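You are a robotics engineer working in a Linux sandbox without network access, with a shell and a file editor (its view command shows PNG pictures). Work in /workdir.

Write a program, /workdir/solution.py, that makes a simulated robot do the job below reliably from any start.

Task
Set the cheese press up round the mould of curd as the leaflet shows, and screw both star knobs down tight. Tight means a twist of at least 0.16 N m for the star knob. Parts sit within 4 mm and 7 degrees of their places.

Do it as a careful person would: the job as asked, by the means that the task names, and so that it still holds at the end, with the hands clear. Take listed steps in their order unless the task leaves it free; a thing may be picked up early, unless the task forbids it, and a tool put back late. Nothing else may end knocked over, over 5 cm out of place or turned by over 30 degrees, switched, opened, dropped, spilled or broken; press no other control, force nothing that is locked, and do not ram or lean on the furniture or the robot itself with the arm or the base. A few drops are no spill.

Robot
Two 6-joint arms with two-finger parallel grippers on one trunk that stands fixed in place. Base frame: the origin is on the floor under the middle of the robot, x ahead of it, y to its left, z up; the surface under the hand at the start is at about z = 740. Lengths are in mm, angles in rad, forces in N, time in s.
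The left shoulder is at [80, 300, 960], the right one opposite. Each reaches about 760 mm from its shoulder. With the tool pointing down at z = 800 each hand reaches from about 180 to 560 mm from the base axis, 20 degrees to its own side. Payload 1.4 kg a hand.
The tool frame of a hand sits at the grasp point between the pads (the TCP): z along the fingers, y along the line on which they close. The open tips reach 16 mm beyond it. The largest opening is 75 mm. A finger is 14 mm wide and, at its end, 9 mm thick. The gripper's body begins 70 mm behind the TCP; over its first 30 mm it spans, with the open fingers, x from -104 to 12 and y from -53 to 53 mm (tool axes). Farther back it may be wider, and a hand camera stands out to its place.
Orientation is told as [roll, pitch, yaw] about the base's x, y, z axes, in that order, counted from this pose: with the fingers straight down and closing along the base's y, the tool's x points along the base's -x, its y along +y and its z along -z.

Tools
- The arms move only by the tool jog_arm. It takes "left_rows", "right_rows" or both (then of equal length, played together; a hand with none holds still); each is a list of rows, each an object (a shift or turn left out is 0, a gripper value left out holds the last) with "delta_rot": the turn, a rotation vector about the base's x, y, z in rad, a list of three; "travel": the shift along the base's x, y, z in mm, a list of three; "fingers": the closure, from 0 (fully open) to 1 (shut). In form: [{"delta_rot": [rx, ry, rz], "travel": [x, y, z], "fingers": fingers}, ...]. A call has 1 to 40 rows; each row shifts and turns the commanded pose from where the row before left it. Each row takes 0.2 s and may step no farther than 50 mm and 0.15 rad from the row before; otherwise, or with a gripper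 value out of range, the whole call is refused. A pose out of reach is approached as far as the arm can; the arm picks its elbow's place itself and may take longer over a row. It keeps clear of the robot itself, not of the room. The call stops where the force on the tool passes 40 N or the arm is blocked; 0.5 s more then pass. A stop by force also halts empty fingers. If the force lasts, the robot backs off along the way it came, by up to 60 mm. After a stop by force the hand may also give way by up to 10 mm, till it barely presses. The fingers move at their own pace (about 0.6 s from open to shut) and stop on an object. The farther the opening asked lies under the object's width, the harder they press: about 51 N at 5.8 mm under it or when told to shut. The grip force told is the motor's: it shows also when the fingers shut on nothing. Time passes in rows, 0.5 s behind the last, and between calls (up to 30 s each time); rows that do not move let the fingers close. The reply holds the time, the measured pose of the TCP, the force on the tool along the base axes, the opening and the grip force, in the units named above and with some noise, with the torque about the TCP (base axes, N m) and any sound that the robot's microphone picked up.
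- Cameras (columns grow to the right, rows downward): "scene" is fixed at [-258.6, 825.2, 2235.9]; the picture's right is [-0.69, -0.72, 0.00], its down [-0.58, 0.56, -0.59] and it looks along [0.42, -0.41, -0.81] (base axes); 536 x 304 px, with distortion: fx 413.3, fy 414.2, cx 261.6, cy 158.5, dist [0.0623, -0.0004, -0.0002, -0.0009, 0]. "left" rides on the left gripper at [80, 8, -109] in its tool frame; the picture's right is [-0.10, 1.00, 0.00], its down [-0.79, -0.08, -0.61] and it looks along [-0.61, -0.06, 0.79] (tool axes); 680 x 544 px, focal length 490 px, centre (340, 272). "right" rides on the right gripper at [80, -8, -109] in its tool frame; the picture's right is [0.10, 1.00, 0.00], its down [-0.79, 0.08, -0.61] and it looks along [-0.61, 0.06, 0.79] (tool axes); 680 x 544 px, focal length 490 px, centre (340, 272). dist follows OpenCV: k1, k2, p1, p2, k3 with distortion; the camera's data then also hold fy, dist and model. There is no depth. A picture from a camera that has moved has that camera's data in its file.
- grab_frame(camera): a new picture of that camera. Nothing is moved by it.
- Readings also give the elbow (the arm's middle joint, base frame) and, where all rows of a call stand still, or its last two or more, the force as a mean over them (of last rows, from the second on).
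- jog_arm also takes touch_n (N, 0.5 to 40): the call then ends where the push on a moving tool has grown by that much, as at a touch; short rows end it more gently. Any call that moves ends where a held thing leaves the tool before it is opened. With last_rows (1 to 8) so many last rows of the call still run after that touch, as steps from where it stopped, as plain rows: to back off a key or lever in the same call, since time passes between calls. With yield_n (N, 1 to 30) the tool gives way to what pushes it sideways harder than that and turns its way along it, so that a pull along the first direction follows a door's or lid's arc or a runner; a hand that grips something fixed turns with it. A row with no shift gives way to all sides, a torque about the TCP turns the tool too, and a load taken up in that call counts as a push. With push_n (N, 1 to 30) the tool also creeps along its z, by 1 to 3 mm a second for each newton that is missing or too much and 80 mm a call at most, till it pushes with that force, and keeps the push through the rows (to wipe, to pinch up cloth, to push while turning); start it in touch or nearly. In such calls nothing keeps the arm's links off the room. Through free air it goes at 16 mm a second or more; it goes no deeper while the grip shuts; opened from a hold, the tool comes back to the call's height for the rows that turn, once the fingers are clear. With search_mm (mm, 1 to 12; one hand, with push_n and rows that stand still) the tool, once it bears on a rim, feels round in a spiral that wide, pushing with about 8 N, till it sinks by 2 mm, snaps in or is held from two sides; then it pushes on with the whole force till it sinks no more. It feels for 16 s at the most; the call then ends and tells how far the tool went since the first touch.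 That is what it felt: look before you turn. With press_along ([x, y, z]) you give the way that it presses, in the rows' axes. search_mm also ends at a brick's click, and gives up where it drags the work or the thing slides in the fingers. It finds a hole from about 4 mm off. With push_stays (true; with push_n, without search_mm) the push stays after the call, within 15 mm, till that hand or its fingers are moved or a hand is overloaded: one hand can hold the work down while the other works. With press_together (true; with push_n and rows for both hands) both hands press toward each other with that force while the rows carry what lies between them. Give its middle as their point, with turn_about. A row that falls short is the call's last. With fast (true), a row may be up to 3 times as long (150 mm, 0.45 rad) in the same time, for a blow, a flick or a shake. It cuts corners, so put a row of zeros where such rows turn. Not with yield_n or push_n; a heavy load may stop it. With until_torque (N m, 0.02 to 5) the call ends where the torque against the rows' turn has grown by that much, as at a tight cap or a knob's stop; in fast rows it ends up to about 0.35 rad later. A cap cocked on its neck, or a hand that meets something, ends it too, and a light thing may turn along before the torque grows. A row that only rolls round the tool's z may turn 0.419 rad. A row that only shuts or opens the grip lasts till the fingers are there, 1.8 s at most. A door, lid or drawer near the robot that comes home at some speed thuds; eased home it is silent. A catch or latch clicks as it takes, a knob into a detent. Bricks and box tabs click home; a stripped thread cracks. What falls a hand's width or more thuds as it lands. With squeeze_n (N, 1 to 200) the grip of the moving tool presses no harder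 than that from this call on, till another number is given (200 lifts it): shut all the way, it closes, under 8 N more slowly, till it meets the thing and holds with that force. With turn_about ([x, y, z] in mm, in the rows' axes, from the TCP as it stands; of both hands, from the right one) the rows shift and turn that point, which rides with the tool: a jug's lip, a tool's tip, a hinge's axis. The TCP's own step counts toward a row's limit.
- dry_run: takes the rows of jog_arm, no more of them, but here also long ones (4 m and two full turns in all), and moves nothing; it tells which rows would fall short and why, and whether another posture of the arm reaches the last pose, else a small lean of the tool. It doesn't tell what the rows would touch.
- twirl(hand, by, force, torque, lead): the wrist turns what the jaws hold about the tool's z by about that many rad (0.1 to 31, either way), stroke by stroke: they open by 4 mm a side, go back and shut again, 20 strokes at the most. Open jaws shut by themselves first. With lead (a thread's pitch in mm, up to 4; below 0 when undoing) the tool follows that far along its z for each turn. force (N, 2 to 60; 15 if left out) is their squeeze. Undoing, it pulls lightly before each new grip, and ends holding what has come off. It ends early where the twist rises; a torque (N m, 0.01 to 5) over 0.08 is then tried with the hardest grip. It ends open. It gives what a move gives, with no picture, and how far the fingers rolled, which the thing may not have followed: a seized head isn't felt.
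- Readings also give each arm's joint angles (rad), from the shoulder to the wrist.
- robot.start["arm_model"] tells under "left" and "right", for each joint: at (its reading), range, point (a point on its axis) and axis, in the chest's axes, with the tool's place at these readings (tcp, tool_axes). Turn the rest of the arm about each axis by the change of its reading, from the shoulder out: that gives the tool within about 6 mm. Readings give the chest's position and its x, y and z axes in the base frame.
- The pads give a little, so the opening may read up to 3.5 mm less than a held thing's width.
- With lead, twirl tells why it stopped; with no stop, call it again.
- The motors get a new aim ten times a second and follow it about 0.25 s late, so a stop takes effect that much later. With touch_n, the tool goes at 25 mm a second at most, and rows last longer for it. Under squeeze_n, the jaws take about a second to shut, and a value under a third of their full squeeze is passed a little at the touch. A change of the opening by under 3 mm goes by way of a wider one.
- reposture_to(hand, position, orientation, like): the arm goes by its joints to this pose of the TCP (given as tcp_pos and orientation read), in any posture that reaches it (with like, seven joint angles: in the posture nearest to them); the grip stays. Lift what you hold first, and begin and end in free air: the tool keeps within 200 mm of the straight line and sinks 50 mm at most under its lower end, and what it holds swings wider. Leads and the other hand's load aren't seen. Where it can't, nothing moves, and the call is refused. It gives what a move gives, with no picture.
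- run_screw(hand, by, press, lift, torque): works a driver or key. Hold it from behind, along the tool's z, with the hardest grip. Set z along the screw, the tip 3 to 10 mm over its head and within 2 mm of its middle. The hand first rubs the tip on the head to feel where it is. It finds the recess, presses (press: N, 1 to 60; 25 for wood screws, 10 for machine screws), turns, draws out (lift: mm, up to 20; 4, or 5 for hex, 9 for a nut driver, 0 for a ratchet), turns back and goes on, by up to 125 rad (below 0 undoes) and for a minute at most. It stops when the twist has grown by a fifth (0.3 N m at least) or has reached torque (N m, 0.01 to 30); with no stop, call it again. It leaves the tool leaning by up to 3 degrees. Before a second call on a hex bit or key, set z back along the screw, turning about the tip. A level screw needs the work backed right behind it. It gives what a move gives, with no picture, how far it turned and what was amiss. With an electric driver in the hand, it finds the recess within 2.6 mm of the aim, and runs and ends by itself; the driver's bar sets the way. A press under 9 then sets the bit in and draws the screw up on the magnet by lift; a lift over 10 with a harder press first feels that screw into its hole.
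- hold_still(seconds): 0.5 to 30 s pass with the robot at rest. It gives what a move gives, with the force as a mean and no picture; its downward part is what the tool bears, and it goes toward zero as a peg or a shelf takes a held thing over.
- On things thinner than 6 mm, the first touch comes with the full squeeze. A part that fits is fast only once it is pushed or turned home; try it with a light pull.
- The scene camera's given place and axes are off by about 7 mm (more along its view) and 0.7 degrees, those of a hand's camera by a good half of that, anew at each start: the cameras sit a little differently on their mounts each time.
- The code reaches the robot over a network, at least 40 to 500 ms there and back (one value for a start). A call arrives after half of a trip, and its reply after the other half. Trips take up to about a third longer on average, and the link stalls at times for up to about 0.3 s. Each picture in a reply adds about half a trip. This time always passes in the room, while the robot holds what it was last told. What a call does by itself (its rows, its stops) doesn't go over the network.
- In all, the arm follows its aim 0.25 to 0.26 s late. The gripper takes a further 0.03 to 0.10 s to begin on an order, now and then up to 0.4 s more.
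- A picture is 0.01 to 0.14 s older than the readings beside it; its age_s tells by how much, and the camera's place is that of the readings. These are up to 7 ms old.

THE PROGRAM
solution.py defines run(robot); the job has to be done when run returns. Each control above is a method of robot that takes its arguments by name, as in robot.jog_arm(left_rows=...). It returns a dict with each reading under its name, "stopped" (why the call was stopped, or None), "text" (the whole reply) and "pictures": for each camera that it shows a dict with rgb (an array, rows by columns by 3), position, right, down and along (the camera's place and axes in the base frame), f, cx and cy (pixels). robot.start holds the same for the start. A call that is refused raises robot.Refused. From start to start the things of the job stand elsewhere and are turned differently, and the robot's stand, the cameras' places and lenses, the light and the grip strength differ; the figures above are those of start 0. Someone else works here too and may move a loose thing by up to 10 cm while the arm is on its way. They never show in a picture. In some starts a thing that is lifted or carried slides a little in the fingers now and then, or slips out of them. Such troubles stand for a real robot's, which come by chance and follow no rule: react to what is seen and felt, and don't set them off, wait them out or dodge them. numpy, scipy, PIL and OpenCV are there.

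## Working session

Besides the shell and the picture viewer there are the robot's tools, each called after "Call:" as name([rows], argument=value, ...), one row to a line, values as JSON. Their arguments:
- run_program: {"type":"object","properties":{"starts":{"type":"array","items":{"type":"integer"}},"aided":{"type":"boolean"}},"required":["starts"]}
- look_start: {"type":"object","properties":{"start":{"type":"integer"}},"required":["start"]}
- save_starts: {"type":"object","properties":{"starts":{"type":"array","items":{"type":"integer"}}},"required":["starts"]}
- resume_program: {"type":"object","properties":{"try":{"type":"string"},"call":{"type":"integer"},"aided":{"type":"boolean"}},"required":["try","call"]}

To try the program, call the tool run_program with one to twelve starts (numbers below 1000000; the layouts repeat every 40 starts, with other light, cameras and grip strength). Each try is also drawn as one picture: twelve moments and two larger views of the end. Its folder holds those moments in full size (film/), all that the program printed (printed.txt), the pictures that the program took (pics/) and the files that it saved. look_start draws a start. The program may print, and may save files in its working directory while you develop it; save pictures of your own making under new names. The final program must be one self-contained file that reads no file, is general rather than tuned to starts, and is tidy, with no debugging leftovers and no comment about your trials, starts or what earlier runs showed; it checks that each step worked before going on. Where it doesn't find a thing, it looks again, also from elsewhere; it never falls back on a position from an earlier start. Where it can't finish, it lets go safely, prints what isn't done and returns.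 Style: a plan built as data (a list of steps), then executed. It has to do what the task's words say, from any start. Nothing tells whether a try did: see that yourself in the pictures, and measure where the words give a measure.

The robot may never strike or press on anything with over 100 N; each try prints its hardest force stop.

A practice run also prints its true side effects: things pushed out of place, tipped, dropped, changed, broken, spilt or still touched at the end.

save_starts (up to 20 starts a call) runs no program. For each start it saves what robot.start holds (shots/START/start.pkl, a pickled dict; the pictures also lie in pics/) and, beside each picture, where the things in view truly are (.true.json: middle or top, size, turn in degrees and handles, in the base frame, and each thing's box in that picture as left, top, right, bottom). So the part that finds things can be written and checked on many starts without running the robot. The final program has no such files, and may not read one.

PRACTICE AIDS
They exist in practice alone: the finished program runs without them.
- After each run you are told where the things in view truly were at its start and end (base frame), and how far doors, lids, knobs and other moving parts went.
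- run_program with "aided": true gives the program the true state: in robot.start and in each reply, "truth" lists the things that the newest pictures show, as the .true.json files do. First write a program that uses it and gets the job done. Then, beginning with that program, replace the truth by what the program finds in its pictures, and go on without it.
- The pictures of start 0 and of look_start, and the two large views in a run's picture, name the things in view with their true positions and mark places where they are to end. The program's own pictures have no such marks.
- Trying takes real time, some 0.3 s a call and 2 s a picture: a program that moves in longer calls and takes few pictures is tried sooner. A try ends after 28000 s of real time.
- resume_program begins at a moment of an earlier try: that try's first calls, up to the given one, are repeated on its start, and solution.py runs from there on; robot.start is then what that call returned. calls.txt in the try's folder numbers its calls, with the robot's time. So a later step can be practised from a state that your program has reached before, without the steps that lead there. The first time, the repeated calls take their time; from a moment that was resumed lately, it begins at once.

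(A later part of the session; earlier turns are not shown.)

```bash
cd /workdir; cat src/f_find.py src/g_room.py src/i_hand.py
```

```text
# ---------------------------------------------------------------- finding parts

GRID = 3.0
TABLE_GRID = np.stack(np.meshgrid(np.arange(150, 880, GRID), np.arange(-640, 640, GRID), TABLE), -1)[:, :, 0]


def colour_spots(view, part, others):
    """Rough poses of patches on the table that have the part's colour and size, the likeliest first."""
    length, width, height = part.patch
    pixels = view.project(TABLE_GRID + UP * height)
    seen = sample(view.free, pixels)
    coloured = sample(in_colour(view.hsv, part.colour).astype(np.float32), pixels) * seen
    reach = GRID * np.ceil((length + 24) / GRID)
    around = np.stack(np.meshgrid(*[np.arange(-reach, reach + 1, GRID)] * 2, 0.0), -1)[:, :, 0]
    yaws, scores = np.arange(0, 180, 4 if length > width else 180) * DEG, []
    for yaw in yaws:
        if length > width:
            beyond = (np.abs(around @ yawed(yaw))[..., :2] - [length, width]).max(-1)
        else:
            beyond = np.linalg.norm(around, axis=-1) - width
        inside, rim = beyond < 0, (beyond > 4) & (beyond < 14 + height / 4)
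        kernel = (inside / inside.sum() - 0.9 * rim / rim.sum()).astype(np.float32)
        scores.append(cv2.filter2D(coloured, -1, kernel, borderType=cv2.BORDER_CONSTANT))
    score, spots = np.max(scores, axis=0), []
    for _ in range(10):
        cell = np.unravel_index(score.argmax(), score.shape)
        if score[cell] < 0.3:
            break
        spot = Pose(TABLE_GRID[cell], yawed(yaws[np.argmax([s[cell] for s in scores])]))
        score[np.linalg.norm(TABLE_GRID - spot.p, axis=-1) < length + 12] = 0
        if not any(body.hides(view.camera.p, spot.p[None] + UP * height)[0] for body in others):
            spots.append(spot)
    return spots


def colour_fill(view, part, pose, others):
    """How much more of the part's colour there is within its outline than just outside."""
    def filled(pixels):
        hull = cv2.convexHull(pixels.round().astype(np.int32))
        return cv2.fillConvexPoly(np.zeros(view.free.shape, np.uint8), hull, 1)

    whole = filled(view.project(pose.world(part.shape.edges(pose.local(view.camera.p))[:, :3])))
    pixels = view.outline(Body(part.shape, pose), others)[1]
    if len(pixels) < 6:
        return 0.0
    zones = filled(pixels), cv2.dilate(whole, np.ones((15, 15))) - cv2.dilate(whole, np.ones((5, 5)))
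    inside, outside = (in_colour(view.hsv[zone * view.free > 0], part.colour) for zone in zones)
    return inside.sum() / (len(inside) + 1) - outside.sum() / (len(outside) + 1)


def share_in_sight(view, body, others):
    """How much of a body's outline is neither hidden by other things nor outside the picture."""
    points = body.pose.world(body.shape.edges(body.pose.local(view.camera.p))[:, :3])
    return view.shows(points[~body.hides(view.camera.p, points)], others).mean()


def all_ways_round(part, pose):
    """A pose, and those of the same part turned about its axis."""
    count = {SPRING: 8, TRAY: 4, KNOB: 4}.get(part, 1)
    return [spun(pose, part.period * k / count) for k in range(count)]


def resting_spread(part, doubt):
    return [doubt, doubt, min(1 + doubt / 3, 2.5), 0.003, 0.003, {BAR: 0.006 * doubt, SPRING: 0.1}.get(part, 0.1 * part.period)]


def match_part(view, part, guesses, spread, others, frame=None):
    """The best match for a part within spread of the guessed poses; None if the picture does not show it there."""
    colour, count = part is not MOULD and part.colour, max(5 // len(guesses), 2)
    matches = [match for guess in guesses
               for match in fit_widely(view, Body(part.shape, guess), spread, others, frame, colour, count)]
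    fills = [(colour_fill(view, part, match.pose, others) if colour else 0.45, match)
             for match in sorted(matches, key=lambda match: -match.merit)[:8]]
    fill, best = max(fills, key=lambda entry: entry[1].merit + 0.4 * entry[0])
    return best if best.score > 0.42 and best.score + fill > 1 and best.samples > 15 else None


# ---------------------------------------------------------------- keeping clear of things

def finger_balls():
    """Balls (centre and radius) that fill a finger; y counts from its pad."""
    balls = [(x, y, 16, 0) for x in (-7, 7) for y in (0, 9)] + [(-79, 8, -62, 9), (-94, 8, -66, 9)]
    for z, front, thick in ((11.5, -9, 9), (4, -17, 9), (-4, -24, 9), (-13, -31, 9), (-22, -38, 12), (-32, -46, 16),
                            (-44, -56, 20), (-58, -70, 24)):
        r = thick / 2
        balls += [(x, r, z, r) for x in np.linspace(7 - r, front + r, int((7 - front) / thick + 0.9))]
    return np.array(balls, float)


FINGER_BALLS = finger_balls()
PALM_BALLS = np.array([(x, y, -78, 16) for x in (-4, -25, -46, -67, -88) for y in (-37, -13, 13, 37)]
                      + [(-44, 0, z, 36) for z in (-115, -155)] + [(-75, y, -101, 16) for y in (-20, 0, 20)]
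                      + [(x, 0, -120, 14) for x in (5, 28, 52)], float)
# The wrist's motors: outward, across and down from the knuckle
WRIST_BALLS = np.array([(0, 0, 0, 40), (0, 0, -WRIST, 42), (56, 0, 0, 35)]
                       + [(80, 24 * np.cos(a), 24 * np.sin(a), 12) for a in np.arange(8) * np.pi / 4])


def hand_balls(side, opening):
    fingers = [np.c_[points, FINGER_BALLS[:, 3]] for points in both_fingers(FINGER_BALLS[:, :3], opening)]
    camera = [(85, 8 * SIDES[side] + y, -116, 20) for y in (-8, 8)]
    return np.vstack([*fingers, PALM_BALLS, camera])


def part_balls(part):
    """Balls that fill a part roughly."""
    if part is BAR:
        return np.array([(x, y, 9, 9) for x in np.linspace(-97, 97, 14) for y in (-9, 9)])
    r = min(part.height / 2, 11)
    rim = ring(part.radius - r, 0)[::3, :2] if part.radius > 16 else ring(part.radius - r + 0.1, 0)[::2, :2]
    levels = [r] if part is FOLLOWER else np.linspace(r, part.height - r, int(part.height / 20 + 1))
    return np.array([(*at, z, r) for at in rim for z in levels])


TABLE_TOP = Body(Shape([Box((170, -2000, -40), (2000, 2000, 0))], []), upright(0, 0))
STAND = Body(Shape([Box((-300, -425, 790), (165, 425, 865)), Box((-300, -380, 790), (125, 380, 1500))], []), ORIGIN)
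UNSEEN = Body(Shape([Box((180, -900, 0), (900, 900, 215))], []), upright(0, 0))
UNSEEN_PARTS = Body(Shape([Box((180, -900, 0), (900, 900, 80))], []), upright(0, 0))
# In the press's frame: the wall behind it, and what belongs to the neighbouring jobs on either side.
NEIGHBOURS = Shape([Box((280, -2000, 0), (400, 2000, 900)), Box((-400, 450, 0), (300, 900, 50)),
                    Box((-400, -900, 0), (300, -450, 50)), Box((-300, -900, 0), (300, -720, 200)),
                    Box((0, -900, 0), (200, -450, 300), Pose(np.array([40.0, 0, 0]), turn([0, 27 * DEG, 0])))], [])


@dataclass(eq=False)
class Thing:
    """One of the loose parts, and where it was last seen."""
    part: Part
    pose: Pose
    doubt: float = 1.0
    fitted: bool = False

    @property
    def body(self):
        return Body(self.part.shape, self.pose)

    @property
    def bulk(self):
        return Body(self.part.bulk, self.pose)


class Room:
    def __init__(self):
        self.press, self.fixtures, self.things = None, [STAND, UNSEEN], []
        self.lost = {}  # for each kind of part that was dropped, the spot on the table under which that happened

    def obstacles(self, without=None):
        return self.fixtures + [thing.bulk for thing in self.things if thing is not without]

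    def in_sight(self, without=None):
        fixtures = [body for body in self.fixtures if body.shape is PRESS or body.shape is LEAFLET]
        return fixtures + [thing.body for thing in self.things if thing is not without]

    def loose(self, part):
        return [thing for thing in self.things if thing.part is part and not thing.fitted]

    def assembly(self):
        return [Body(PRESS, self.press)] + [thing.body for thing in self.things if thing.fitted]

    def is_free(self, part, pose):
        """Whether a part could lie there without being inside something larger."""
        larger = [thing for thing in self.things if thing.part.radius >= part.radius]
        gap = gaps(self.fixtures + [thing.bulk for thing in larger], pose.p[None, None] + UP * 3, np.zeros(1))[0]
        return gap > 5 and all(np.linalg.norm(thing.pose.p - pose.p) > 1.5 * part.patch[1] for thing in larger)

    def update(self, view, part):
        """Brings the loose things of one kind up to date with a picture."""
        def doubt_at(pose, others):
            share = share_in_sight(view, Body(part.shape, pose), others)
            distance = np.linalg.norm(pose.p - view.camera.p)
            return distance / 120 / share ** 2 if share > 0.45 and distance < 560 else None

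        def pose_near(rough, doubt, others):
            match = match_part(view, part, all_ways_round(part, rough), resting_spread(part, doubt), others)
            return match and match.pose

        for thing in self.loose(part):
            others = self.in_sight(thing)
            doubt = doubt_at(thing.pose, others)
            pose = doubt and pose_near(thing.pose, min(3 + thing.doubt / 2, 7), others)
            if pose and (doubt < 1.3 * thing.doubt or np.linalg.norm(pose.p - thing.pose.p) > 2 * doubt):
                thing.pose, thing.doubt = pose, doubt
            elif doubt and not pose and doubt < 4:
                self.things.remove(thing)
        for spot in colour_spots(view, part, self.in_sight()):
            doubt = self.is_free(part, spot) and doubt_at(spot, self.in_sight())
            pose = doubt and pose_near(spot, 7, self.in_sight())
            if pose and self.is_free(part, pose):
                self.things.append(Thing(part, pose, doubt))


def gaps(bodies, centres, radii):
    """For each set of balls, the least gap to the bodies, up to 30."""
    least, radii = np.full(centres.shape[:2], 30.0), np.broadcast_to(radii, centres.shape[:2])
    squares = dot(centres, centres)[..., 0]
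    for body in bodies:
        near = squares - 2 * centres @ body.pose.p + body.pose.p @ body.pose.p < (body.shape.reach + 30 + radii) ** 2
        if near.any():
            least[near] = np.minimum(least[near], body.distance(centres[near]) - radii[near])
    return least.min(1)


def slack(model, poses):
    """For each tool pose, how far the joints stay from their ends; negative where it is out of reach."""
    q = model.joints(stacked(poses))
    return np.c_[q - JOINT_LOW, JOINT_HIGH - q, q[:, 2] + model.errors[2] - ELBOW_ZERO - 0.2].min(1)


def clearance(model, poses, balls, bodies):
    """For each tool pose, the gap that the arm and the balls riding on the tool leave to the bodies."""
    tools = stacked(poses)
    elbow, wrist, knuckle = model.base.world(forward(model.side, model.true_joints(tools))[1])
    down, across = (knuckle - wrist) / WRIST, unit((knuckle - arm_base(model.side))[:, [1, 0, 2]] * [-1, 1, 0])
    centres = np.hstack([tools.p[:, None] + balls[:, :3] @ tools.R.transpose(0, 2, 1),
                         knuckle[:, None] + WRIST_BALLS[:, :3] @ np.stack([np.cross(down, across), across, down], 1),
                         (0.3 * elbow + 0.7 * wrist)[:, None]])
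    return gaps(bodies, centres, np.r_[balls[:, 3], WRIST_BALLS[:, 3], 40])


# ---------------------------------------------------------------- one arm

class Hand:
    """An arm with its gripper and camera. Its poses are those that the tool truly has."""

    def __init__(self, robot, side, room):
        self.robot, self.side, self.room = robot, side, room
        self.note(robot.start)
        self.model = ArmModel(side)
        self.grey = table_grey(robot.start["pictures"][side]["rgb"])
        self.load = self.held = None  # the thing in the grip, and its pose in the tool's frame
        self.rest = Pose(np.array([330, 390 * SIDES[side], 1010.0]), tool_axes(0, 20 * DEG))

    def note(self, reply):
        axes = Rotation.from_euler("xyz", reply[self.side + "_orientation"]).as_matrix() @ FINGERS_DOWN
        self.reading = Pose(np.array(reply[self.side + "_tcp_pos"], float), axes)
        self.joints, self.opening = joints_for(self.side, self.reading), reply[self.side + "_gripper_width"]

    @property
    def pose(self):
        return self.model.true_tool(self.joints)

    def view_of(self, picture):
        return View(picture, self.model, self.joints, self.opening, self.grey)

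    def look(self):
        return self.view_of(self.robot.grab_frame(camera=self.side)["pictures"][self.side])

    def jog(self, rows, **options):
        """Plays rows; returns why they were stopped, if they were."""
        for first in range(0, len(rows), 40):
            reply = self.robot.jog_arm(**{self.side + "_rows": rows[first:first + 40]}, **options)
            self.note(reply)
            if self.load and (self.opening < 0.4 * self.load.part.width or "left the tool" in (reply["stopped"] or "")):
                self.lose_load()
            if reply["stopped"]:
                return reply["stopped"]
        return None

    def lose_load(self):
        thing, self.load = self.load, None
        self.room.things.remove(thing)
        self.room.lost[thing.part] = (self.pose @ self.held).p * [1, 1, 0] + UP * TABLE
        raise Trouble(f"the {thing.part.name} slipped out of the {self.side} hand")

    def rows(self, poses, since=None):
        """Rows through the poses. They count from where the tool is, which makes up for its lag, or from since."""
        aims = forward(self.side, self.model.joints(stacked([since or self.pose, *poses])))[0]
        return [{"travel": (aims.p[k + 1] - aims.p[k]).tolist(), "delta_rot": rotvec(aims.R[k + 1] @ aims.R[k].T).tolist()}
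                for k in range(len(poses))]

    def push(self, *corners, step=30, **options):
        """Moves through the corners; returns why it stopped early, if it did."""
        poses = [pose for a, b in zip([self.pose, *corners], corners) for pose in [*a.way_to(b, step, 0.11), b]]
        return self.jog(self.rows(poses), **options)

    def sweep(self, arc, opening, pace=0.14, **options):
        """Sets the fingers and follows an arc from its first pose on; returns why it stopped early, if it did."""
        poses = [pose for a, b in zip(arc, arc[1:]) for pose in a.way_to(b, 30, pace)]
        return self.jog([{"fingers": 1 - opening / 75}, *self.rows(poses, arc[0]), {}], **options)

    def off(self, pose):
        return np.linalg.norm(pose.p - self.pose.p)

    def move(self, *corners, **options):
        """Moves through free air."""
        stopped = self.push(*corners, **options)
        if not stopped and self.off(corners[-1]) > 7:
            self.push(corners[-1], touch_n=14)
        if stopped or self.off(corners[-1]) > 10:
            raise Trouble(f"the {self.side} hand was stopped: {stopped or 'something is in its way'}")

    def settle(self, pose, within):
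        for _ in range(2):
            if self.off(pose) > within:
                self.move(pose)

    def open_to(self, opening, **options):
        return self.jog([{"fingers": 1 - opening / 75}, {}], **options)

    def travel(self, goal, opening=None):
        """Takes the hand and its load to a pose by a way that touches nothing."""
        balls = hand_balls(self.side, self.opening)
        if self.load:
            balls = with_load(balls, self.load.part, self.held)
        corners = route(self.model, self.pose, goal, balls, self.room.obstacles(self.load) + [TABLE_TOP])
        if not corners:
            raise Trouble(f"the {self.side} hand has no clear way")
        self.move(*corners, step=25 if self.load else 38)
        if opening is not None and abs(opening - self.opening) > 1:
            self.open_to(opening)

    def look_at(self, point, yaw, tilt, distance, roll=0.0, without=None):
        """A view of a point, as near as may be from the wished direction; None if the arm has none."""
        for tool in islice(viewpoints(self.model, self.room, point, yaw, tilt, distance, roll, without), 3):
            try:
                self.travel(tool, 75)
                return self.look()
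            except Trouble:
                continue
        return None

    def park(self):
        if self.off(self.rest) > 30:
            self.travel(self.rest)
```

```bash
cd /workdir; cat src/h_plan.py
```

```text
# ---------------------------------------------------------------- choosing grips and ways

PAD = np.array([-1.0, 0.0, 7.0])  # the middle of the pads' ends, in the tool's frame
TILTS = np.array([-30, -15, 0, 15, 25, 35, 42, 47, 53, 60, 68, 76]) * DEG
BACK_OFF, HOVER = 50.0, 12.0
KNOB_OPEN, STROKE_GRIP = 56.0, (6, 0, 15)


def wide_open(part):
    return min(part.width + 24, 75)


def just_open(part):
    return part.width + 10


def grip_pose(spot, tilt):
    axes = tool_axes(0, tilt)
    return Pose(np.array(spot) - axes @ PAD, axes)


def spins(part, for_pick):
    """The turns of a part about its own axis that make no difference."""
    if part is BAR or (for_pick and part in (TRAY, KNOB)):
        leeway = (0,) if part is BAR else (-12, 0, 12)
        return [spin + by * DEG for spin in np.arange(0, 6.28, part.period) for by in leeway]
    return np.arange(0, 360, 10) * DEG


def ways_out(tool):
    """The moves that take open fingers off a part: back along them, slantwise, or straight up."""
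    return [-tool.R[:, 2] * BACK_OFF, unit(UP - tool.R[:, 2]) * BACK_OFF, UP * BACK_OFF]


@dataclass
class Option:
    """A pose at which a hand can take or leave a part."""
    cost: float
    tool: Pose
    way_out: np.ndarray


def with_load(balls, part, held):
    """The hand's balls and those of a part at its pose in the tool's frame."""
    load = part_balls(part)
    return np.vstack([balls, np.c_[held.world(load[:, :3]), load[:, 3]]])


def exit_gap(model, tool, balls, obstacles):
    """The gap on the best straight way from a pose into the open."""
    ways = [UP * 180] + [UP * 40 + 150 * way for way in (np.cross(UP, tool.R[:, 1]), -AHEAD)]
    ends = [tool.shifted(way) for way in ways]
    return max((clearance(model, tool.way_to(end, 16, 1), balls, obstacles).min()
                for end, ease in zip(ends, slack(model, ends)) if ease > 0), default=0)


def best_option(model, room, thing, resting, grip, rise, taking):
    """The cheapest way to have a part in this grip at a resting pose and rise above it; None if there is none."""
    part, obstacles, best = thing.part, room.obstacles(thing), None
    balls = hand_balls(model.side, wide_open(part) if taking else just_open(part))
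    tools = [spun(resting, spin) @ grip for spin in spins(part, taking)]
    ease = np.minimum(slack(model, tools), slack(model, [tool.shifted(UP * rise) for tool in tools]))
    q = model.joints(stacked(tools))
    strains = 6 * np.maximum(0.25 - ease, 0) + 0.5 * np.abs(q[:, 4] - np.pi / 2) + 0.1 * np.abs(q[:, 5])
    reached = [k for k in np.argsort(strains) if ease[k] > 0]
    for k, gap in zip(reached, reached and clearance(model, [tools[k] for k in reached], balls, obstacles)):
        tool, own = tools[k], [TABLE_TOP, Body(part.shape, resting if taking else tools[k] @ grip.inverse())]
        if gap < 3 or (best and best.cost <= strains[k] + 0.2 * max(14 - gap, 0)):
            continue
        gap = min(gap, *clearance(model, [tool.shifted(UP * rise * share) for share in (0.5, 1)], balls, obstacles))
        if gap > 3 and not taking:
            loaded = with_load(balls, part, grip.inverse())
            gap = min(gap, exit_gap(model, tool.shifted(UP * rise), loaded, obstacles))
        for rank, way in enumerate(ways_out(tool) if gap > 3 else []):
            poses = [tool.shifted(way * share) for share in (0, 0.33, 0.66, 1)]
            if slack(model, poses).min() > 0 and clearance(model, poses, balls, own).min() > 0.5:
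                least = min(gap, clearance(model, poses[1:], balls, obstacles).min())
                cost = strains[k] + 0.2 * rank + 0.2 * max(14 - least, 0)
                if least > 3 and (not best or cost < best.cost):
                    best = Option(cost, tool, way)
    return best


@dataclass
class Carry:
    """One hand takes a part in one grip and leaves it somewhere else."""
    cost: float
    side: str
    grip: Pose
    take: Option
    leave: Option


class Stop:
    """A pose at which a part rests; works out on demand how each grip can take or leave it there."""

    def __init__(self, models, room, thing, resting, rise, least_tilt=-np.inf):
        self.least_tilt = least_tilt
        self.option = lru_cache(None)(lambda side, spot, tilt, taking: best_option(
            models[side], room, thing, resting, grip_pose(spot, tilt), rise, taking))


def best_carry(part, source, goal):
    grips = [(0.6 * abs(tilt - 20 * DEG) + 0.4 * rank, spot, tilt)
             for (rank, spot), tilt in product(enumerate(part.grips), TILTS)]
    best = None
    for (cost, spot, tilt), side in product(sorted(grips), SIDES):
        take = (not best or cost < best.cost) and source.option(side, spot, tilt, True)
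        leave = take and tilt >= goal.least_tilt and goal.option(side, spot, tilt, False)
        if leave and (not best or cost + take.cost + leave.cost < best.cost):
            best = Carry(cost + take.cost + leave.cost, side, grip_pose(spot, tilt), take, leave)
    return best


def free_spots(room, thing, goal):
    """Resting poses where a part can be set down between two grips, the handiest first."""
    if thing.part is BAR:
        return [upright(*goal.p, yaw) for yaw in np.arange(-45, 46, 15) * DEG]
    places = room.press.world(list(product(np.arange(-160, 121, 20), np.arange(-360, 361, 20), [0])))
    gap = gaps(room.obstacles(thing), places[:, None] + UP * 12, np.array([thing.part.radius + 25]))
    score = np.linalg.norm(places - (thing.pose.p + [400, 0, TABLE]) / 2, axis=1) - 5 * gap + np.where(gap < 0, np.inf, 0)
    spots = []
    while len(spots) < 10 and np.isfinite(score.min()):
        spots.append(upright(*places[score.argmin()]))
        score[np.linalg.norm(places - spots[-1].p, axis=1) < 60] = np.inf
    return spots


def plan_carry(models, room, thing, goal, rise):
    """The next carry that brings a part toward its goal, and where it ends; both None if there is no way."""
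    source, end = Stop(models, room, thing, thing.pose, 25), Stop(models, room, thing, goal, rise, thing.part.least_tilt)
    direct = best_carry(thing.part, source, end)
    cost, best = (direct.cost, (direct, goal)) if direct else (np.inf, (None, None))
    for spot in free_spots(room, thing, goal):
        if cost < 4:
            break
        between = Stop(models, room, thing, spot, 20)
        first = best_carry(thing.part, source, between)
        second = first and best_carry(thing.part, between, end)
        if second and max(first.cost, second.cost) + 1.5 < cost:
            cost, best = max(first.cost, second.cost) + 1.5, (first, spot)
    return best


def turning_room(model, obstacles, place, grip):
    """The longest run of headings, clockwise, at which a hand can hold a knob at the top of its rod."""
    yaws = np.arange(120, -121, -7.5) * DEG
    tools = [upright(*place + UP * lift, yaw) @ grip for yaw in yaws for lift in (20, 0, -12)]
    fits = (slack(model, tools) > 0.04) & (clearance(model, tools, hand_balls(model.side, KNOB_OPEN), obstacles) > 6)
    best, run = [], []
    for yaw, fit_here in zip(yaws, fits.reshape(-1, 3).all(1)):
        run = run + [yaw] if fit_here else []
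        best = max(best, run, key=len)
    return best


def plan_strokes(models, room, knob):
    """The side, grip and headings for the longest strokes that turn a knob by a whole number of lobes."""
    obstacles, plans = room.obstacles(knob), []
    for side, tilt in product(SIDES, np.array([47, 53, 42, 60, 35, 68]) * DEG):
        grip = grip_pose(STROKE_GRIP, tilt)
        yaws = turning_room(models[side], obstacles, knob.pose.p, grip)
        count = max(count for count in (0, 9, 17) if count <= len(yaws))
        plans.append((count, side, grip, yaws[(len(yaws) - count) // 2:][:count]))
    return max(plans, key=lambda plan: plan[0])[1:]


def corners_round(model, end):
    """Poses above and behind one end of a way, turned as it is or facing away from the shoulder."""
    inward = unit((arm_base(model.side) - end.p) * [1, 1, 0])
    backs = [0 * UP] + [way * far for way in (np.cross(UP, end.R[:, 1]), -AHEAD) for far in (75, 150)]
    facing = wrap(heading(-inward) - heading(end.R[:, 1]) + np.pi / 2)
    places = [end.shifted(UP * up + back) for up in (0, 40, 110, 180) for back in backs]
    return places[1:] + [place.swung(facing, place.p) for place in places]


def corners_between(start, goal, count):
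    """Poses strewn round the way between two poses, leaning as these do."""
    chance, between = np.random.default_rng(count), start.way_to(goal, 10, 0.06)
    low, high = np.minimum(start.p, goal.p) - [220, 100, 0], np.maximum(start.p, goal.p) + [30, 100, 240]
    return [Pose(chance.uniform(low, high), yawed(chance.uniform(-0.8, 0.8)) @ between[k].R)
            for k in chance.integers(len(between), size=count)]


def shortest_way(nodes, passable):
    """The nodes on a short way from the first to the second; steps are only tested when a way needs them."""
    places, axes = np.array([node.p for node in nodes]), np.array([node.R.ravel() for node in nodes])
    angles = np.arccos(np.clip((axes @ axes.T - 1) / 2, -1, 1))
    length, passed = 25 + np.linalg.norm(places[:, None] - places, axis=2) + 80 * angles, set()
    for _ in range(600):
        total, before = dijkstra(length.T, indices=1, return_predecessors=True)
        if not np.isfinite(total[0]):
            break
        way = [0]
        while way[-1] != 1:
            way.append(before[way[-1]])
        for a, b in zip(way, way[1:]):
            poses = [] if (a, b) in passed else nodes[a].way_to(nodes[b], 10, 0.06)
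            if poses and not (passable(poses[len(poses) // 8::len(poses) // 4 + 1]).all() and passable(poses).all()):
                length[a, b] = length[b, a] = np.inf
                length[[a, b]] += 8
                break
            passed.add((a, b))
        else:
            return [nodes[k] for k in way[1:]]
    return None


def route(model, start, goal, balls, bodies):
    """Corners of a way between two tool poses that keeps the balls clear of the bodies; None if there is none."""
    end_gaps = np.minimum(clearance(model, [start, goal], balls, bodies) - 1.5, 16)
    least_slack = min(0, *slack(model, [start, goal])) - 0.02

    def passable(poses):
        from_ends = np.linalg.norm(stacked(poses).p[:, None] - [start.p, goal.p], axis=2)
        margins = np.minimum((end_gaps + 0.1 * from_ends).min(1), 16)
        return (slack(model, poses) > least_slack) & (clearance(model, poses, balls, bodies) > margins)

    if passable(start.way_to(goal, 10, 0.06)).all():
        return [goal]
    for count in (60, 400):
        corners = corners_round(model, start) + corners_round(model, goal) + corners_between(start, goal, count)
        way = shortest_way([start, goal, *compress(corners, passable(corners))], passable)
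        if way:
            return way
    return None


def viewpoints(model, room, point, yaw, tilt, distance, roll, without):
    """Tool poses from which the hand's camera sees a point below the fingertips, the nearest to the wish first."""
    balls, found = hand_balls(model.side, 75), []
    gaze = np.array([-np.sin(0.37), 0, np.cos(0.37)])
    for swing, lean_by, farther in product(np.arange(-60, 61, 15), (-30, -20, -10, 0, 10, 20, 30), (0, 40, 90, 150)):
        axes = tool_axes(yaw + swing * DEG, tilt + lean_by * DEG, roll)
        tool = Pose(point - axes @ (gaze * (distance + farther) + model.mount.p), axes)
        found.append((abs(swing) + 1.5 * abs(lean_by) + 0.3 * farther, tool))
    for _, tool in sorted(found, key=lambda entry: entry[0]):
        eye = (tool @ model.mount).p
        if (slack(model, [tool])[0] > 0.08 and clearance(model, [tool], balls, room.obstacles() + [TABLE_TOP])[0] > 22
                and not any(body.hides(eye, point[None])[0] for body in room.in_sight(without))):
            yield tool
```

```bash
cd /workdir; cat src/j_job.py
```

```text
# ---------------------------------------------------------------- the job

def rod_name(at):
    return {0: "", 1: " on the left rod", -1: " on the right rod"}[np.sign(at[1])]


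@dataclass
class Fit:
    """A step that brings one part to its place, given in the press's frame."""
    part: Part
    seat: float  # the height of its underside when it is home
    entry: float  # the height from which on it is guided
    at: tuple = (0, 0)
    on: Part = None  # the part that centres it, if that is not the press itself
    yaw: float = 0.0

    def __str__(self):
        return f"fit the {self.part.name}{rod_name(self.at)}"

    def attempt(self, job):
        return job.bring(self)


@dataclass
class Tighten:
    """A step that screws one knob down."""
    at: tuple
    seat: float = 199.5
    pitch: float = 2.1
    torque: float = 0.3

    def __str__(self):
        return f"tighten the knob{rod_name(self.at)}"

    def attempt(self, job):
        return job.screw_down(self)


PLAN = [
    Fit(TRAY, seat=22, entry=36),
    Fit(MOULD, seat=27, entry=45, on=TRAY),
    Fit(FOLLOWER, seat=80, entry=105, on=MOULD),
    Fit(BLOCK, seat=91, entry=126, on=FOLLOWER),
    Fit(BAR, seat=133, entry=ROD_TOP, yaw=90 * DEG),
    *[Fit(SPRING, seat=151, entry=ROD_TOP, at=at) for at in RODS],
    *[Fit(COLLAR, seat=183, entry=ROD_TOP, at=at) for at in RODS],
    *[Fit(KNOB, seat=209, entry=ROD_TOP + 1, at=at) for at in RODS],
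    *[Tighten(at) for at in RODS],
]
PARTS = (MOULD, TRAY, BAR, FOLLOWER, BLOCK, KNOB, COLLAR, SPRING)
# Heading toward the robot's middle, tilt and roll (all in degrees), and distance
PRESS_VIEWS = [(35, 20, 0, 420), (0, 20, 0, 380), (65, 10, 0, 360), (35, 35, 20, 350), (20, 5, -25, 350),
               (70, 30, -15, 400), (50, 25, 10, 470)]
# Points of the table in the press's frame, y toward the hand's own side
SURVEY = [(-60, 200), (110, 230), (110, 360), (-70, 360), (-150, 40)]


def tool_for(hand, near, goal):
    """The tool pose, turned about like near, that holds the load upright at goal."""
    axes = near.R @ hand.held.R
    yaw = heading(turn(np.cross(axes[:, 2], UP)) @ axes[:, 0])
    if hand.load.part is BAR:
        yaw += wrap(heading(goal.R[:, 0]) - yaw, np.pi)
    return Pose(goal.p, yawed(yaw)) @ hand.held.inverse()


class Job:
    def __init__(self, robot):
        self.robot, self.room = robot, Room()
        self.hands = {side: Hand(robot, side, self.room) for side in SIDES}
        self.models = {side: hand.model for side, hand in self.hands.items()}

    def use(self, side):
        """The hand of one side, with the other one out of its way."""
        for hand in self.hands.values():
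            if hand.side != side:
                hand.park()
        return self.hands[side]

    # ---- finding things

    def get_bearings(self):
        """Finds the press and the leaflet, and calibrates both arms on the press."""
        room, models, sightings = self.room, list(self.models.values()), []
        first_views = {side: hand.view_of(self.robot.start["pictures"][side]) for side, hand in self.hands.items()}
        for hand in self.hands.values():
            hand.move(Pose(hand.pose.p + UP * 115, tool_axes(heading(-hand.pose.R[:, 0]), 18 * DEG)))
        for side in SIDES:
            hand, count = self.use(side), 0
            fingers = [sight_fingers(first_views[side])]
            for yaw, tilt, roll, distance in PRESS_VIEWS:
                middle = room.press.p if room.press else np.array([480, 0, TABLE])
                view = count < 5 and hand.look_at(middle + UP * 22, -SIDES[side] * yaw * DEG, tilt * DEG, distance,
                                                  SIDES[side] * roll * DEG)
                if view:
                    fingers += [sight_fingers(view)] if sum(map(bool, fingers)) < 2 else []
                    view.place()
                    rough = find_board(view) or room.press
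                    seen = rough and sight_press(view, rough)
                    if seen:
                        sightings, count = sightings + [seen] + [found for found in fingers if found
                                                                 and found not in sightings], count + 1
                        room.press, misses = calibrate(models, sightings, room.press or rough)
            if count < 3 or not any(fingers):
                raise Trouble(f"the {side} camera did not find the press and its own fingers")
        room.press = calibrate(models, [seen for seen, miss in zip(sightings, misses) if miss < 3.5], room.press)[0]
        views = [seen.view for seen in sightings if seen.of_press]
        for view in views:
            view.place()
        frontal = sorted(views, key=lambda view: -view.camera.R[0, 2])[:3]
        room.fixtures = [STAND, Body(PRESS, room.press), Body(NEIGHBOURS, room.press),
                         Body(LEAFLET, find_leaflet(frontal, room.press))]
        for view in views[::2]:
            self.scan(view)

    def missing(self, part):
        wanted = sum(isinstance(step, Fit) and step.part is part for step in PLAN)
        return wanted - sum(thing.part is part for thing in self.room.things)

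    def scan(self, view):
        for part in PARTS:
            if self.missing(part) > 0 or self.room.loose(part):
                self.room.update(view, part)

    def survey(self, done=lambda: False, swing=0.0):
        """Looks over the table on both sides of the press, from above all that may stand there."""
        for side in sorted(SIDES, key=lambda side: -self.hands[side].off(self.hands[side].rest)):
            for x, y in SURVEY:
                if not done():
                    point = self.room.press.world([x, y * SIDES[side], 20])
                    self.room.fixtures.append(UNSEEN_PARTS)
                    try:
                        view = self.use(side).look_at(point, heading(point - arm_base(side)) + swing, 5 * DEG, 330)
                    finally:
                        self.room.fixtures.pop()
                    if view:
                        self.scan(view)

    def look_closely(self, point, distance, without=None):
        side = "left" if point[1] + 0.3 * self.room.press.p[1] > 0 else "right"
        view = self.use(side).look_at(point, heading(point - arm_base(side)), 5 * DEG, distance, without=without)
        if view:
            self.scan(view)

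    def find(self, step):
        """The loose thing for a step, freshly measured from close by."""
        part, room = step.part, self.room
        if part in room.lost:
            self.look_closely(room.lost.pop(part), 320)
        for swing in (0, 40, -40, 0):
            if not room.loose(part):
                self.survey(lambda: room.loose(part), swing * DEG)
            if room.loose(part):
                thing = min(room.loose(part), key=lambda thing: thing.doubt * 20 - np.sign(step.at[1]) * thing.pose.p[1])
                if thing.pose.p[2] < TABLE + 10:
                    self.look_closely(thing.pose.p + UP * part.height / 2, 220 + part.radius, thing)
                if thing in room.things:
                    return thing
        raise Trouble(f"no {part.name} was found")

    # ---- measuring at close range

    def sight_load(self, hand, view):
        """Measures how the load sits in the fingers, where it may have slid or swung; tells whether it was seen."""
        part, others = hand.load.part, self.room.in_sight(hand.load)
        pose, frame, matches = view.tool @ hand.held, Pose(view.tool.world(PAD), view.tool.R), []
        for drop, shift, swing in ((0, 4, 0.06), (10, 10, 0.2)):
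            spread = np.array([shift, 1, shift, 0.03, swing, 0.03])
            matches.append(fit_widely(view, Body(part.shape, pose.shifted(-UP * drop)), spread, others, frame))
            if matches[-1].score > 0.6:
                break
        best = max(matches, key=lambda match: match.score - 0.06 * (match is not matches[0]))
        if best.score > 0.4:
            hand.held = view.tool.inverse() @ best.pose
        return best.score > 0.4

    def sight_assembly(self, view, before=()):
        """How the press appears to be moved in a view, which is how far the arm's model is off there."""
        match = fit(view, Body(Group(self.room.assembly()), ORIGIN), [1.5, 1.5, 1.5, 0.005, 0.005, 0.005], before,
                    view.camera, blurs=(6, 4, 2.5, 1.5, 1, 1))
        return match.pose if match.score > 0.35 else ORIGIN

    def sight_placed(self, view, thing, guesses):
        """The pose in the room of a thing that is at or near one of the guessed poses; None if it is not seen."""
        part, spread = thing.part, [2.5, 2.5, 3, 0.03, 0.03, 0.1 if thing.part.period else 1e-3]
        shift = self.sight_assembly(view, [Body(part.shape, guesses[0])])
        bodies = [Body(part.shape, shift @ guess) for guess in guesses]
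        others = [Body(body.shape, shift @ body.pose) for body in self.room.in_sight(thing)]
        best = max((fit(view, body, spread, others) for body in bodies), key=lambda match: match.merit)
        return shift.inverse() @ best.pose if best.score > 0.4 and best.samples > 30 else None

    # ---- handling things

    def take(self, hand, thing, option):
        """Grips a thing and lifts it a little; tells whether it sits well in the fingers."""
        part, planned = thing.part, thing.pose
        hand.travel(option.tool.shifted(option.way_out), wide_open(part))
        for doubt in (7, 3):
            pose = match_part(hand.look().between_fingers(), part, thing.pose, self.room.in_sight(thing), doubt)
            if not pose or np.linalg.norm(pose.p - thing.pose.p) > 9:
                hand.move(option.tool.shifted(option.way_out))
                self.room.lost[part] = thing.pose.p
                raise Trouble(f"the {part.name} is not where it was")
            thing.pose, tool = pose, option.tool.shifted(pose.p - planned.p)
            if 0 < part.period <= np.pi:
                tool = tool.swung(wrap(rotvec(pose.R @ planned.R.T)[2], part.period), pose.p)
            if hand.off(tool) > 20:
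                hand.move(tool.shifted(0.7 * option.way_out), tool, step=10)
            else:
                hand.settle(tool, 1.6)
        hand.open_to(0, squeeze_n=200)
        if not 0.4 * part.width < hand.opening < part.width + 6:
            hand.open_to(wide_open(part))
            hand.move(option.tool.shifted(option.way_out))
            raise Trouble(f"the fingers missed the {part.name}")
        hand.load, hand.held = thing, hand.pose.inverse() @ thing.pose
        gripped = hand.held.local(PAD)
        hand.push(hand.pose.shifted(UP * 27), step=10)
        return self.sight_load(hand, hand.look().between_fingers()) and hand.held.local(PAD)[2] - gripped[2] < 7

    def lower(self, hand, near, goal, rise):
        """Lines the load up over goal by sight and lowers it by rise; returns the height at which it is held up."""
        for height in (6, 3):
            view = hand.look().between_fingers()
            self.sight_load(hand, view)
            load = Body(hand.load.part.shape, view.tool @ hand.held)
            tool = tool_for(hand, near, self.sight_assembly(view, [load]) @ goal)
            if load.pose.p[2] < goal.p[2] + rise + 2:
                hand.move(hand.pose.shifted(UP * (goal.p[2] + rise + HOVER - load.pose.p[2])))
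            hand.move(tool.shifted(UP * (rise + height)))
        hand.move(tool.shifted(UP * (rise + 1)))
        for force in (8, 12):
            if hand.pose.p[2] - tool.p[2] > 2.5:
                hand.push(tool.shifted(-UP * 12), step=4, touch_n=force)
        return hand.pose.p[2] - tool.p[2]

    def feel_for_fit(self, hand):
        """Rubs a load that rests on a rim round till it sinks in; returns how far it sank."""
        before = hand.pose.p[2]
        hand.jog([{}] * 3, push_n=8, press_along=[0, 0, -1], search_mm=5)
        return before - hand.pose.p[2]

    def let_go(self, hand, way_out):
        thing, hand.load = hand.load, None
        thing.pose = hand.pose @ hand.held
        hand.open_to(KNOB_OPEN if thing.part is KNOB else just_open(thing.part))
        hand.move(hand.pose.shifted(way_out), step=12)

    def option_for(self, hand, goal, rise):
        """The best way to leave the load at goal, as it now sits in the fingers."""
        return best_option(hand.model, self.room, hand.load, goal, hand.held.inverse(), rise + HOVER, False)

    def set_down(self, hand, spot, option):
        """Leaves the load at a spot where it stands freely."""
        hand.travel(tool_for(hand, option.tool, spot).shifted(UP * 16))
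        self.sight_load(hand, hand.look().between_fingers())
        tool = tool_for(hand, option.tool, spot)
        hand.move(tool.shifted(UP * 8))
        for force in (7, 10):
            if hand.pose.p[2] - tool.p[2] > 2.5:
                hand.push(tool.shifted(-UP * 12), step=4, touch_n=force)
        self.let_go(hand, option.way_out)

    def insert(self, hand, goal, rise, option):
        """Lowers the load into its place and lets go of it."""
        near, slides_home = option.tool, rise > 25 and hand.load.part in (BAR, SPRING, COLLAR)
        enough = rise - 8 if slides_home else 4.5
        hand.travel(tool_for(hand, near, goal).shifted(UP * (rise + HOVER)))
        for attempt in range(3):
            left = self.lower(hand, near, goal, rise)
            if left < enough or (attempt and left - self.feel_for_fit(hand) < enough):
                return self.let_go(hand, option.way_out)
            hand.move(tool_for(hand, near, goal).shifted(UP * (rise + HOVER)), step=10)
        raise Trouble(f"the {hand.load.part.name} does not go in")

    def start_thread(self, hand, goal, rise, option):
        """Sets a knob on its rod, gives it a first turn and lets go once a light pull shows that it has caught."""
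        near = tool_for(hand, option.tool, goal)
        facing = heading(near.R[:, 1]) - np.pi / 2
        grip = upright(*goal.p, facing).inverse() @ near
        yaws = turning_room(hand.model, self.room.obstacles(hand.load), goal.p, grip)
        if len(yaws) < 5:
            raise Trouble(f"the {hand.side} hand has no room to turn the knob")
        arc = [upright(*goal.p, yaw) @ grip for yaw in yaws[max(len(yaws) // 2 - 5, 0):][:11]]
        for attempt in range(4):
            hand.travel(tool_for(hand, arc[0], goal).shifted(UP * (rise + HOVER)))
            if self.lower(hand, arc[0], goal, rise) > 1.5 and attempt:
                self.feel_for_fit(hand)
            start, axis = hand.pose, (hand.pose @ hand.held).p
            hand.sweep([start] + [start.swung(-k * 7.5 * DEG, axis).shifted(-UP * 4) for k in range(len(arc))], 0)
            seated = hand.pose
            hand.push(seated.shifted(UP * 20), step=4, touch_n=7)
            if hand.pose.p[2] - seated.p[2] < 4:
                return self.let_go(hand, -hand.pose.R[:, 2] * 40)
        raise Trouble("the knob does not catch the thread")

    def confirm(self, hand, thing, goal):
        """Looks whether a thing that was let go sits at goal."""
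        part, yaw = thing.part, heading(thing.pose.R[:, 0])
        guesses = [upright(*goal.p, yaw + spin) for spin in np.arange(0, 6.28, 0.785 if part is SPRING else 7)]
        guesses += [guesses[0].shifted(UP * 7), thing.pose]
        pose = self.sight_placed(hand.look().between_fingers(), thing, guesses)
        for tilt in (25, 45):
            view = not pose and hand.look_at(goal.p + UP * part.height, heading(goal.p - arm_base(hand.side)),
                                             tilt * DEG, 230, without=thing)
            pose = pose or (view and self.sight_placed(view, thing, guesses))
        if not pose:
            self.room.things.remove(thing)
            self.room.lost[part] = goal.p * [1, 1, 0] + UP * TABLE
            raise Trouble(f"the {part.name} is not seen in its place")
        thing.pose = pose
        thing.fitted = np.linalg.norm(pose.p - goal.p) < 4.2 and lean(pose.R) < 6 * DEG
        if not thing.fitted:
            raise Trouble(f"the {part.name} does not sit right")

    def goal_of(self, step):
        goal = self.room.press @ upright(*step.at, step.seat, step.yaw)
        for thing in self.room.things:
            if thing.fitted and thing.part is step.on:
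                goal.p[:2] = (goal.p[:2] + thing.pose.p[:2]) / 2
        return goal

    def bring(self, step):
        """Carries a part one stage on its way; tells whether it is in its place now."""
        goal, rise, thing = self.goal_of(step), step.entry - step.seat, self.find(step)
        carry, end = plan_carry(self.models, self.room, thing, goal, rise + HOVER)
        if not carry:
            thing.doubt += 3
            raise Trouble(f"no hand can bring the {step.part.name} to its place")
        hand = self.use(carry.side)
        if not self.take(hand, thing, carry.take):
            raise Trouble(f"the {step.part.name} has slid in the fingers")
        if end is not goal:
            self.set_down(hand, end, self.option_for(hand, end, 8) or carry.leave)
            return False
        option = self.option_for(hand, goal, rise) or carry.leave
        (self.start_thread if step.part is KNOB else self.insert)(hand, goal, rise, option)
        self.confirm(hand, thing, goal)
        return True

    # ---- screwing

    def sight_knob(self, hand, knob):
        """Measures a knob's height on its rod; returns its place as this hand sees it."""
        view = hand.look().between_fingers()
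        guesses = [upright(*knob.pose.p - UP * sink, yaw * DEG) for yaw in (0, 15, 30, 45) for sink in (0, 3)]
        knob.fitted = False
        pose = self.sight_placed(view, knob, guesses)
        shift = self.sight_assembly(view, [knob.body])
        knob.fitted = True
        if pose:
            knob.pose = upright(*pose.p, heading(pose.R[:, 0]))
        return shift.world(knob.pose.p)

    def screw_down(self, step):
        """Turns a knob stroke by stroke till it is down on its collar and twice stops the hand with the full torque."""
        seat = self.room.press.world([*step.at, step.seat])
        knob = min((thing for thing in self.room.things if thing.part is KNOB and thing.fitted),
                   key=lambda thing: np.linalg.norm(thing.pose.p - seat))
        side, grip, yaws = plan_strokes(self.models, self.room, knob)
        if not yaws:
            raise Trouble("no hand has room to turn the knob")
        hand, stalls, advance = self.use(side), 0, step.pitch * (yaws[0] - yaws[-1]) / (2 * np.pi)
        hand.travel(upright(*knob.pose.p + UP * 20, yaws[0]) @ grip, KNOB_OPEN)
        for stroke in range(int(24 / advance)):
            if stroke % 3 == 0 or stalls:
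                place = self.sight_knob(hand, knob)
            left = knob.pose.p[2] - seat[2]
            if stalls >= 2 and left < 2:
                hand.move(hand.pose.shifted(UP * 22))
                return True
            arc = [upright(*place, yaw) @ grip for yaw in yaws]
            hand.settle(arc[0], 2.2)
            stopped = hand.sweep(arc, 0, 0.07 if left < 2.5 else 0.14, until_torque=step.torque, squeeze_n=30)
            if stopped:
                turned_to = np.argmin([hand.off(pose) + np.linalg.norm(pose.R - hand.pose.R) * 100 for pose in arc])
                arc = [*arc[:max(turned_to, 1)], hand.pose]
            else:
                place, knob.pose = place - UP * advance, knob.pose.shifted(-UP * min(advance, max(left, 0)))
            stalls = stalls + 1 if stopped and "torque" in stopped else 0
            hand.sweep(arc[::-1], KNOB_OPEN)
        raise Trouble("the knob does not come tight")

    # ---- the steps

    def put_back(self):
        """Sets whatever a hand still holds down where it came from, or else on a free spot."""
        for hand in self.hands.values():
            if hand.load:
                home = upright(*hand.load.pose.p, heading(hand.load.pose.R[:, 0]))
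                for spot in [home, *free_spots(self.room, hand.load, home)]:
                    option = hand.load and self.option_for(hand, spot, 8)
                    if option:
                        with suppress(Trouble):
                            self.set_down(hand, spot, option)

    def do(self, step):
        for _ in range(8):
            try:
                if step.attempt(self):
                    return
            except Trouble as trouble:
                print(f"While trying to {step}: {trouble}.")
                self.put_back()
        raise Trouble(f"it was not possible to {step}")

    def stand_back(self):
        self.put_back()
        for hand in self.hands.values():
            with suppress(Trouble):
                hand.park()


def run(robot):
    job, done = Job(robot), 0
    try:
        job.get_bearings()
        job.survey()
        for step in PLAN:
            job.do(step)
            done += 1
    except Trouble as trouble:
        print(f"Giving up: {trouble}. Not done: {'; '.join(map(str, PLAN[done:]))}.")
    job.stand_back()
```

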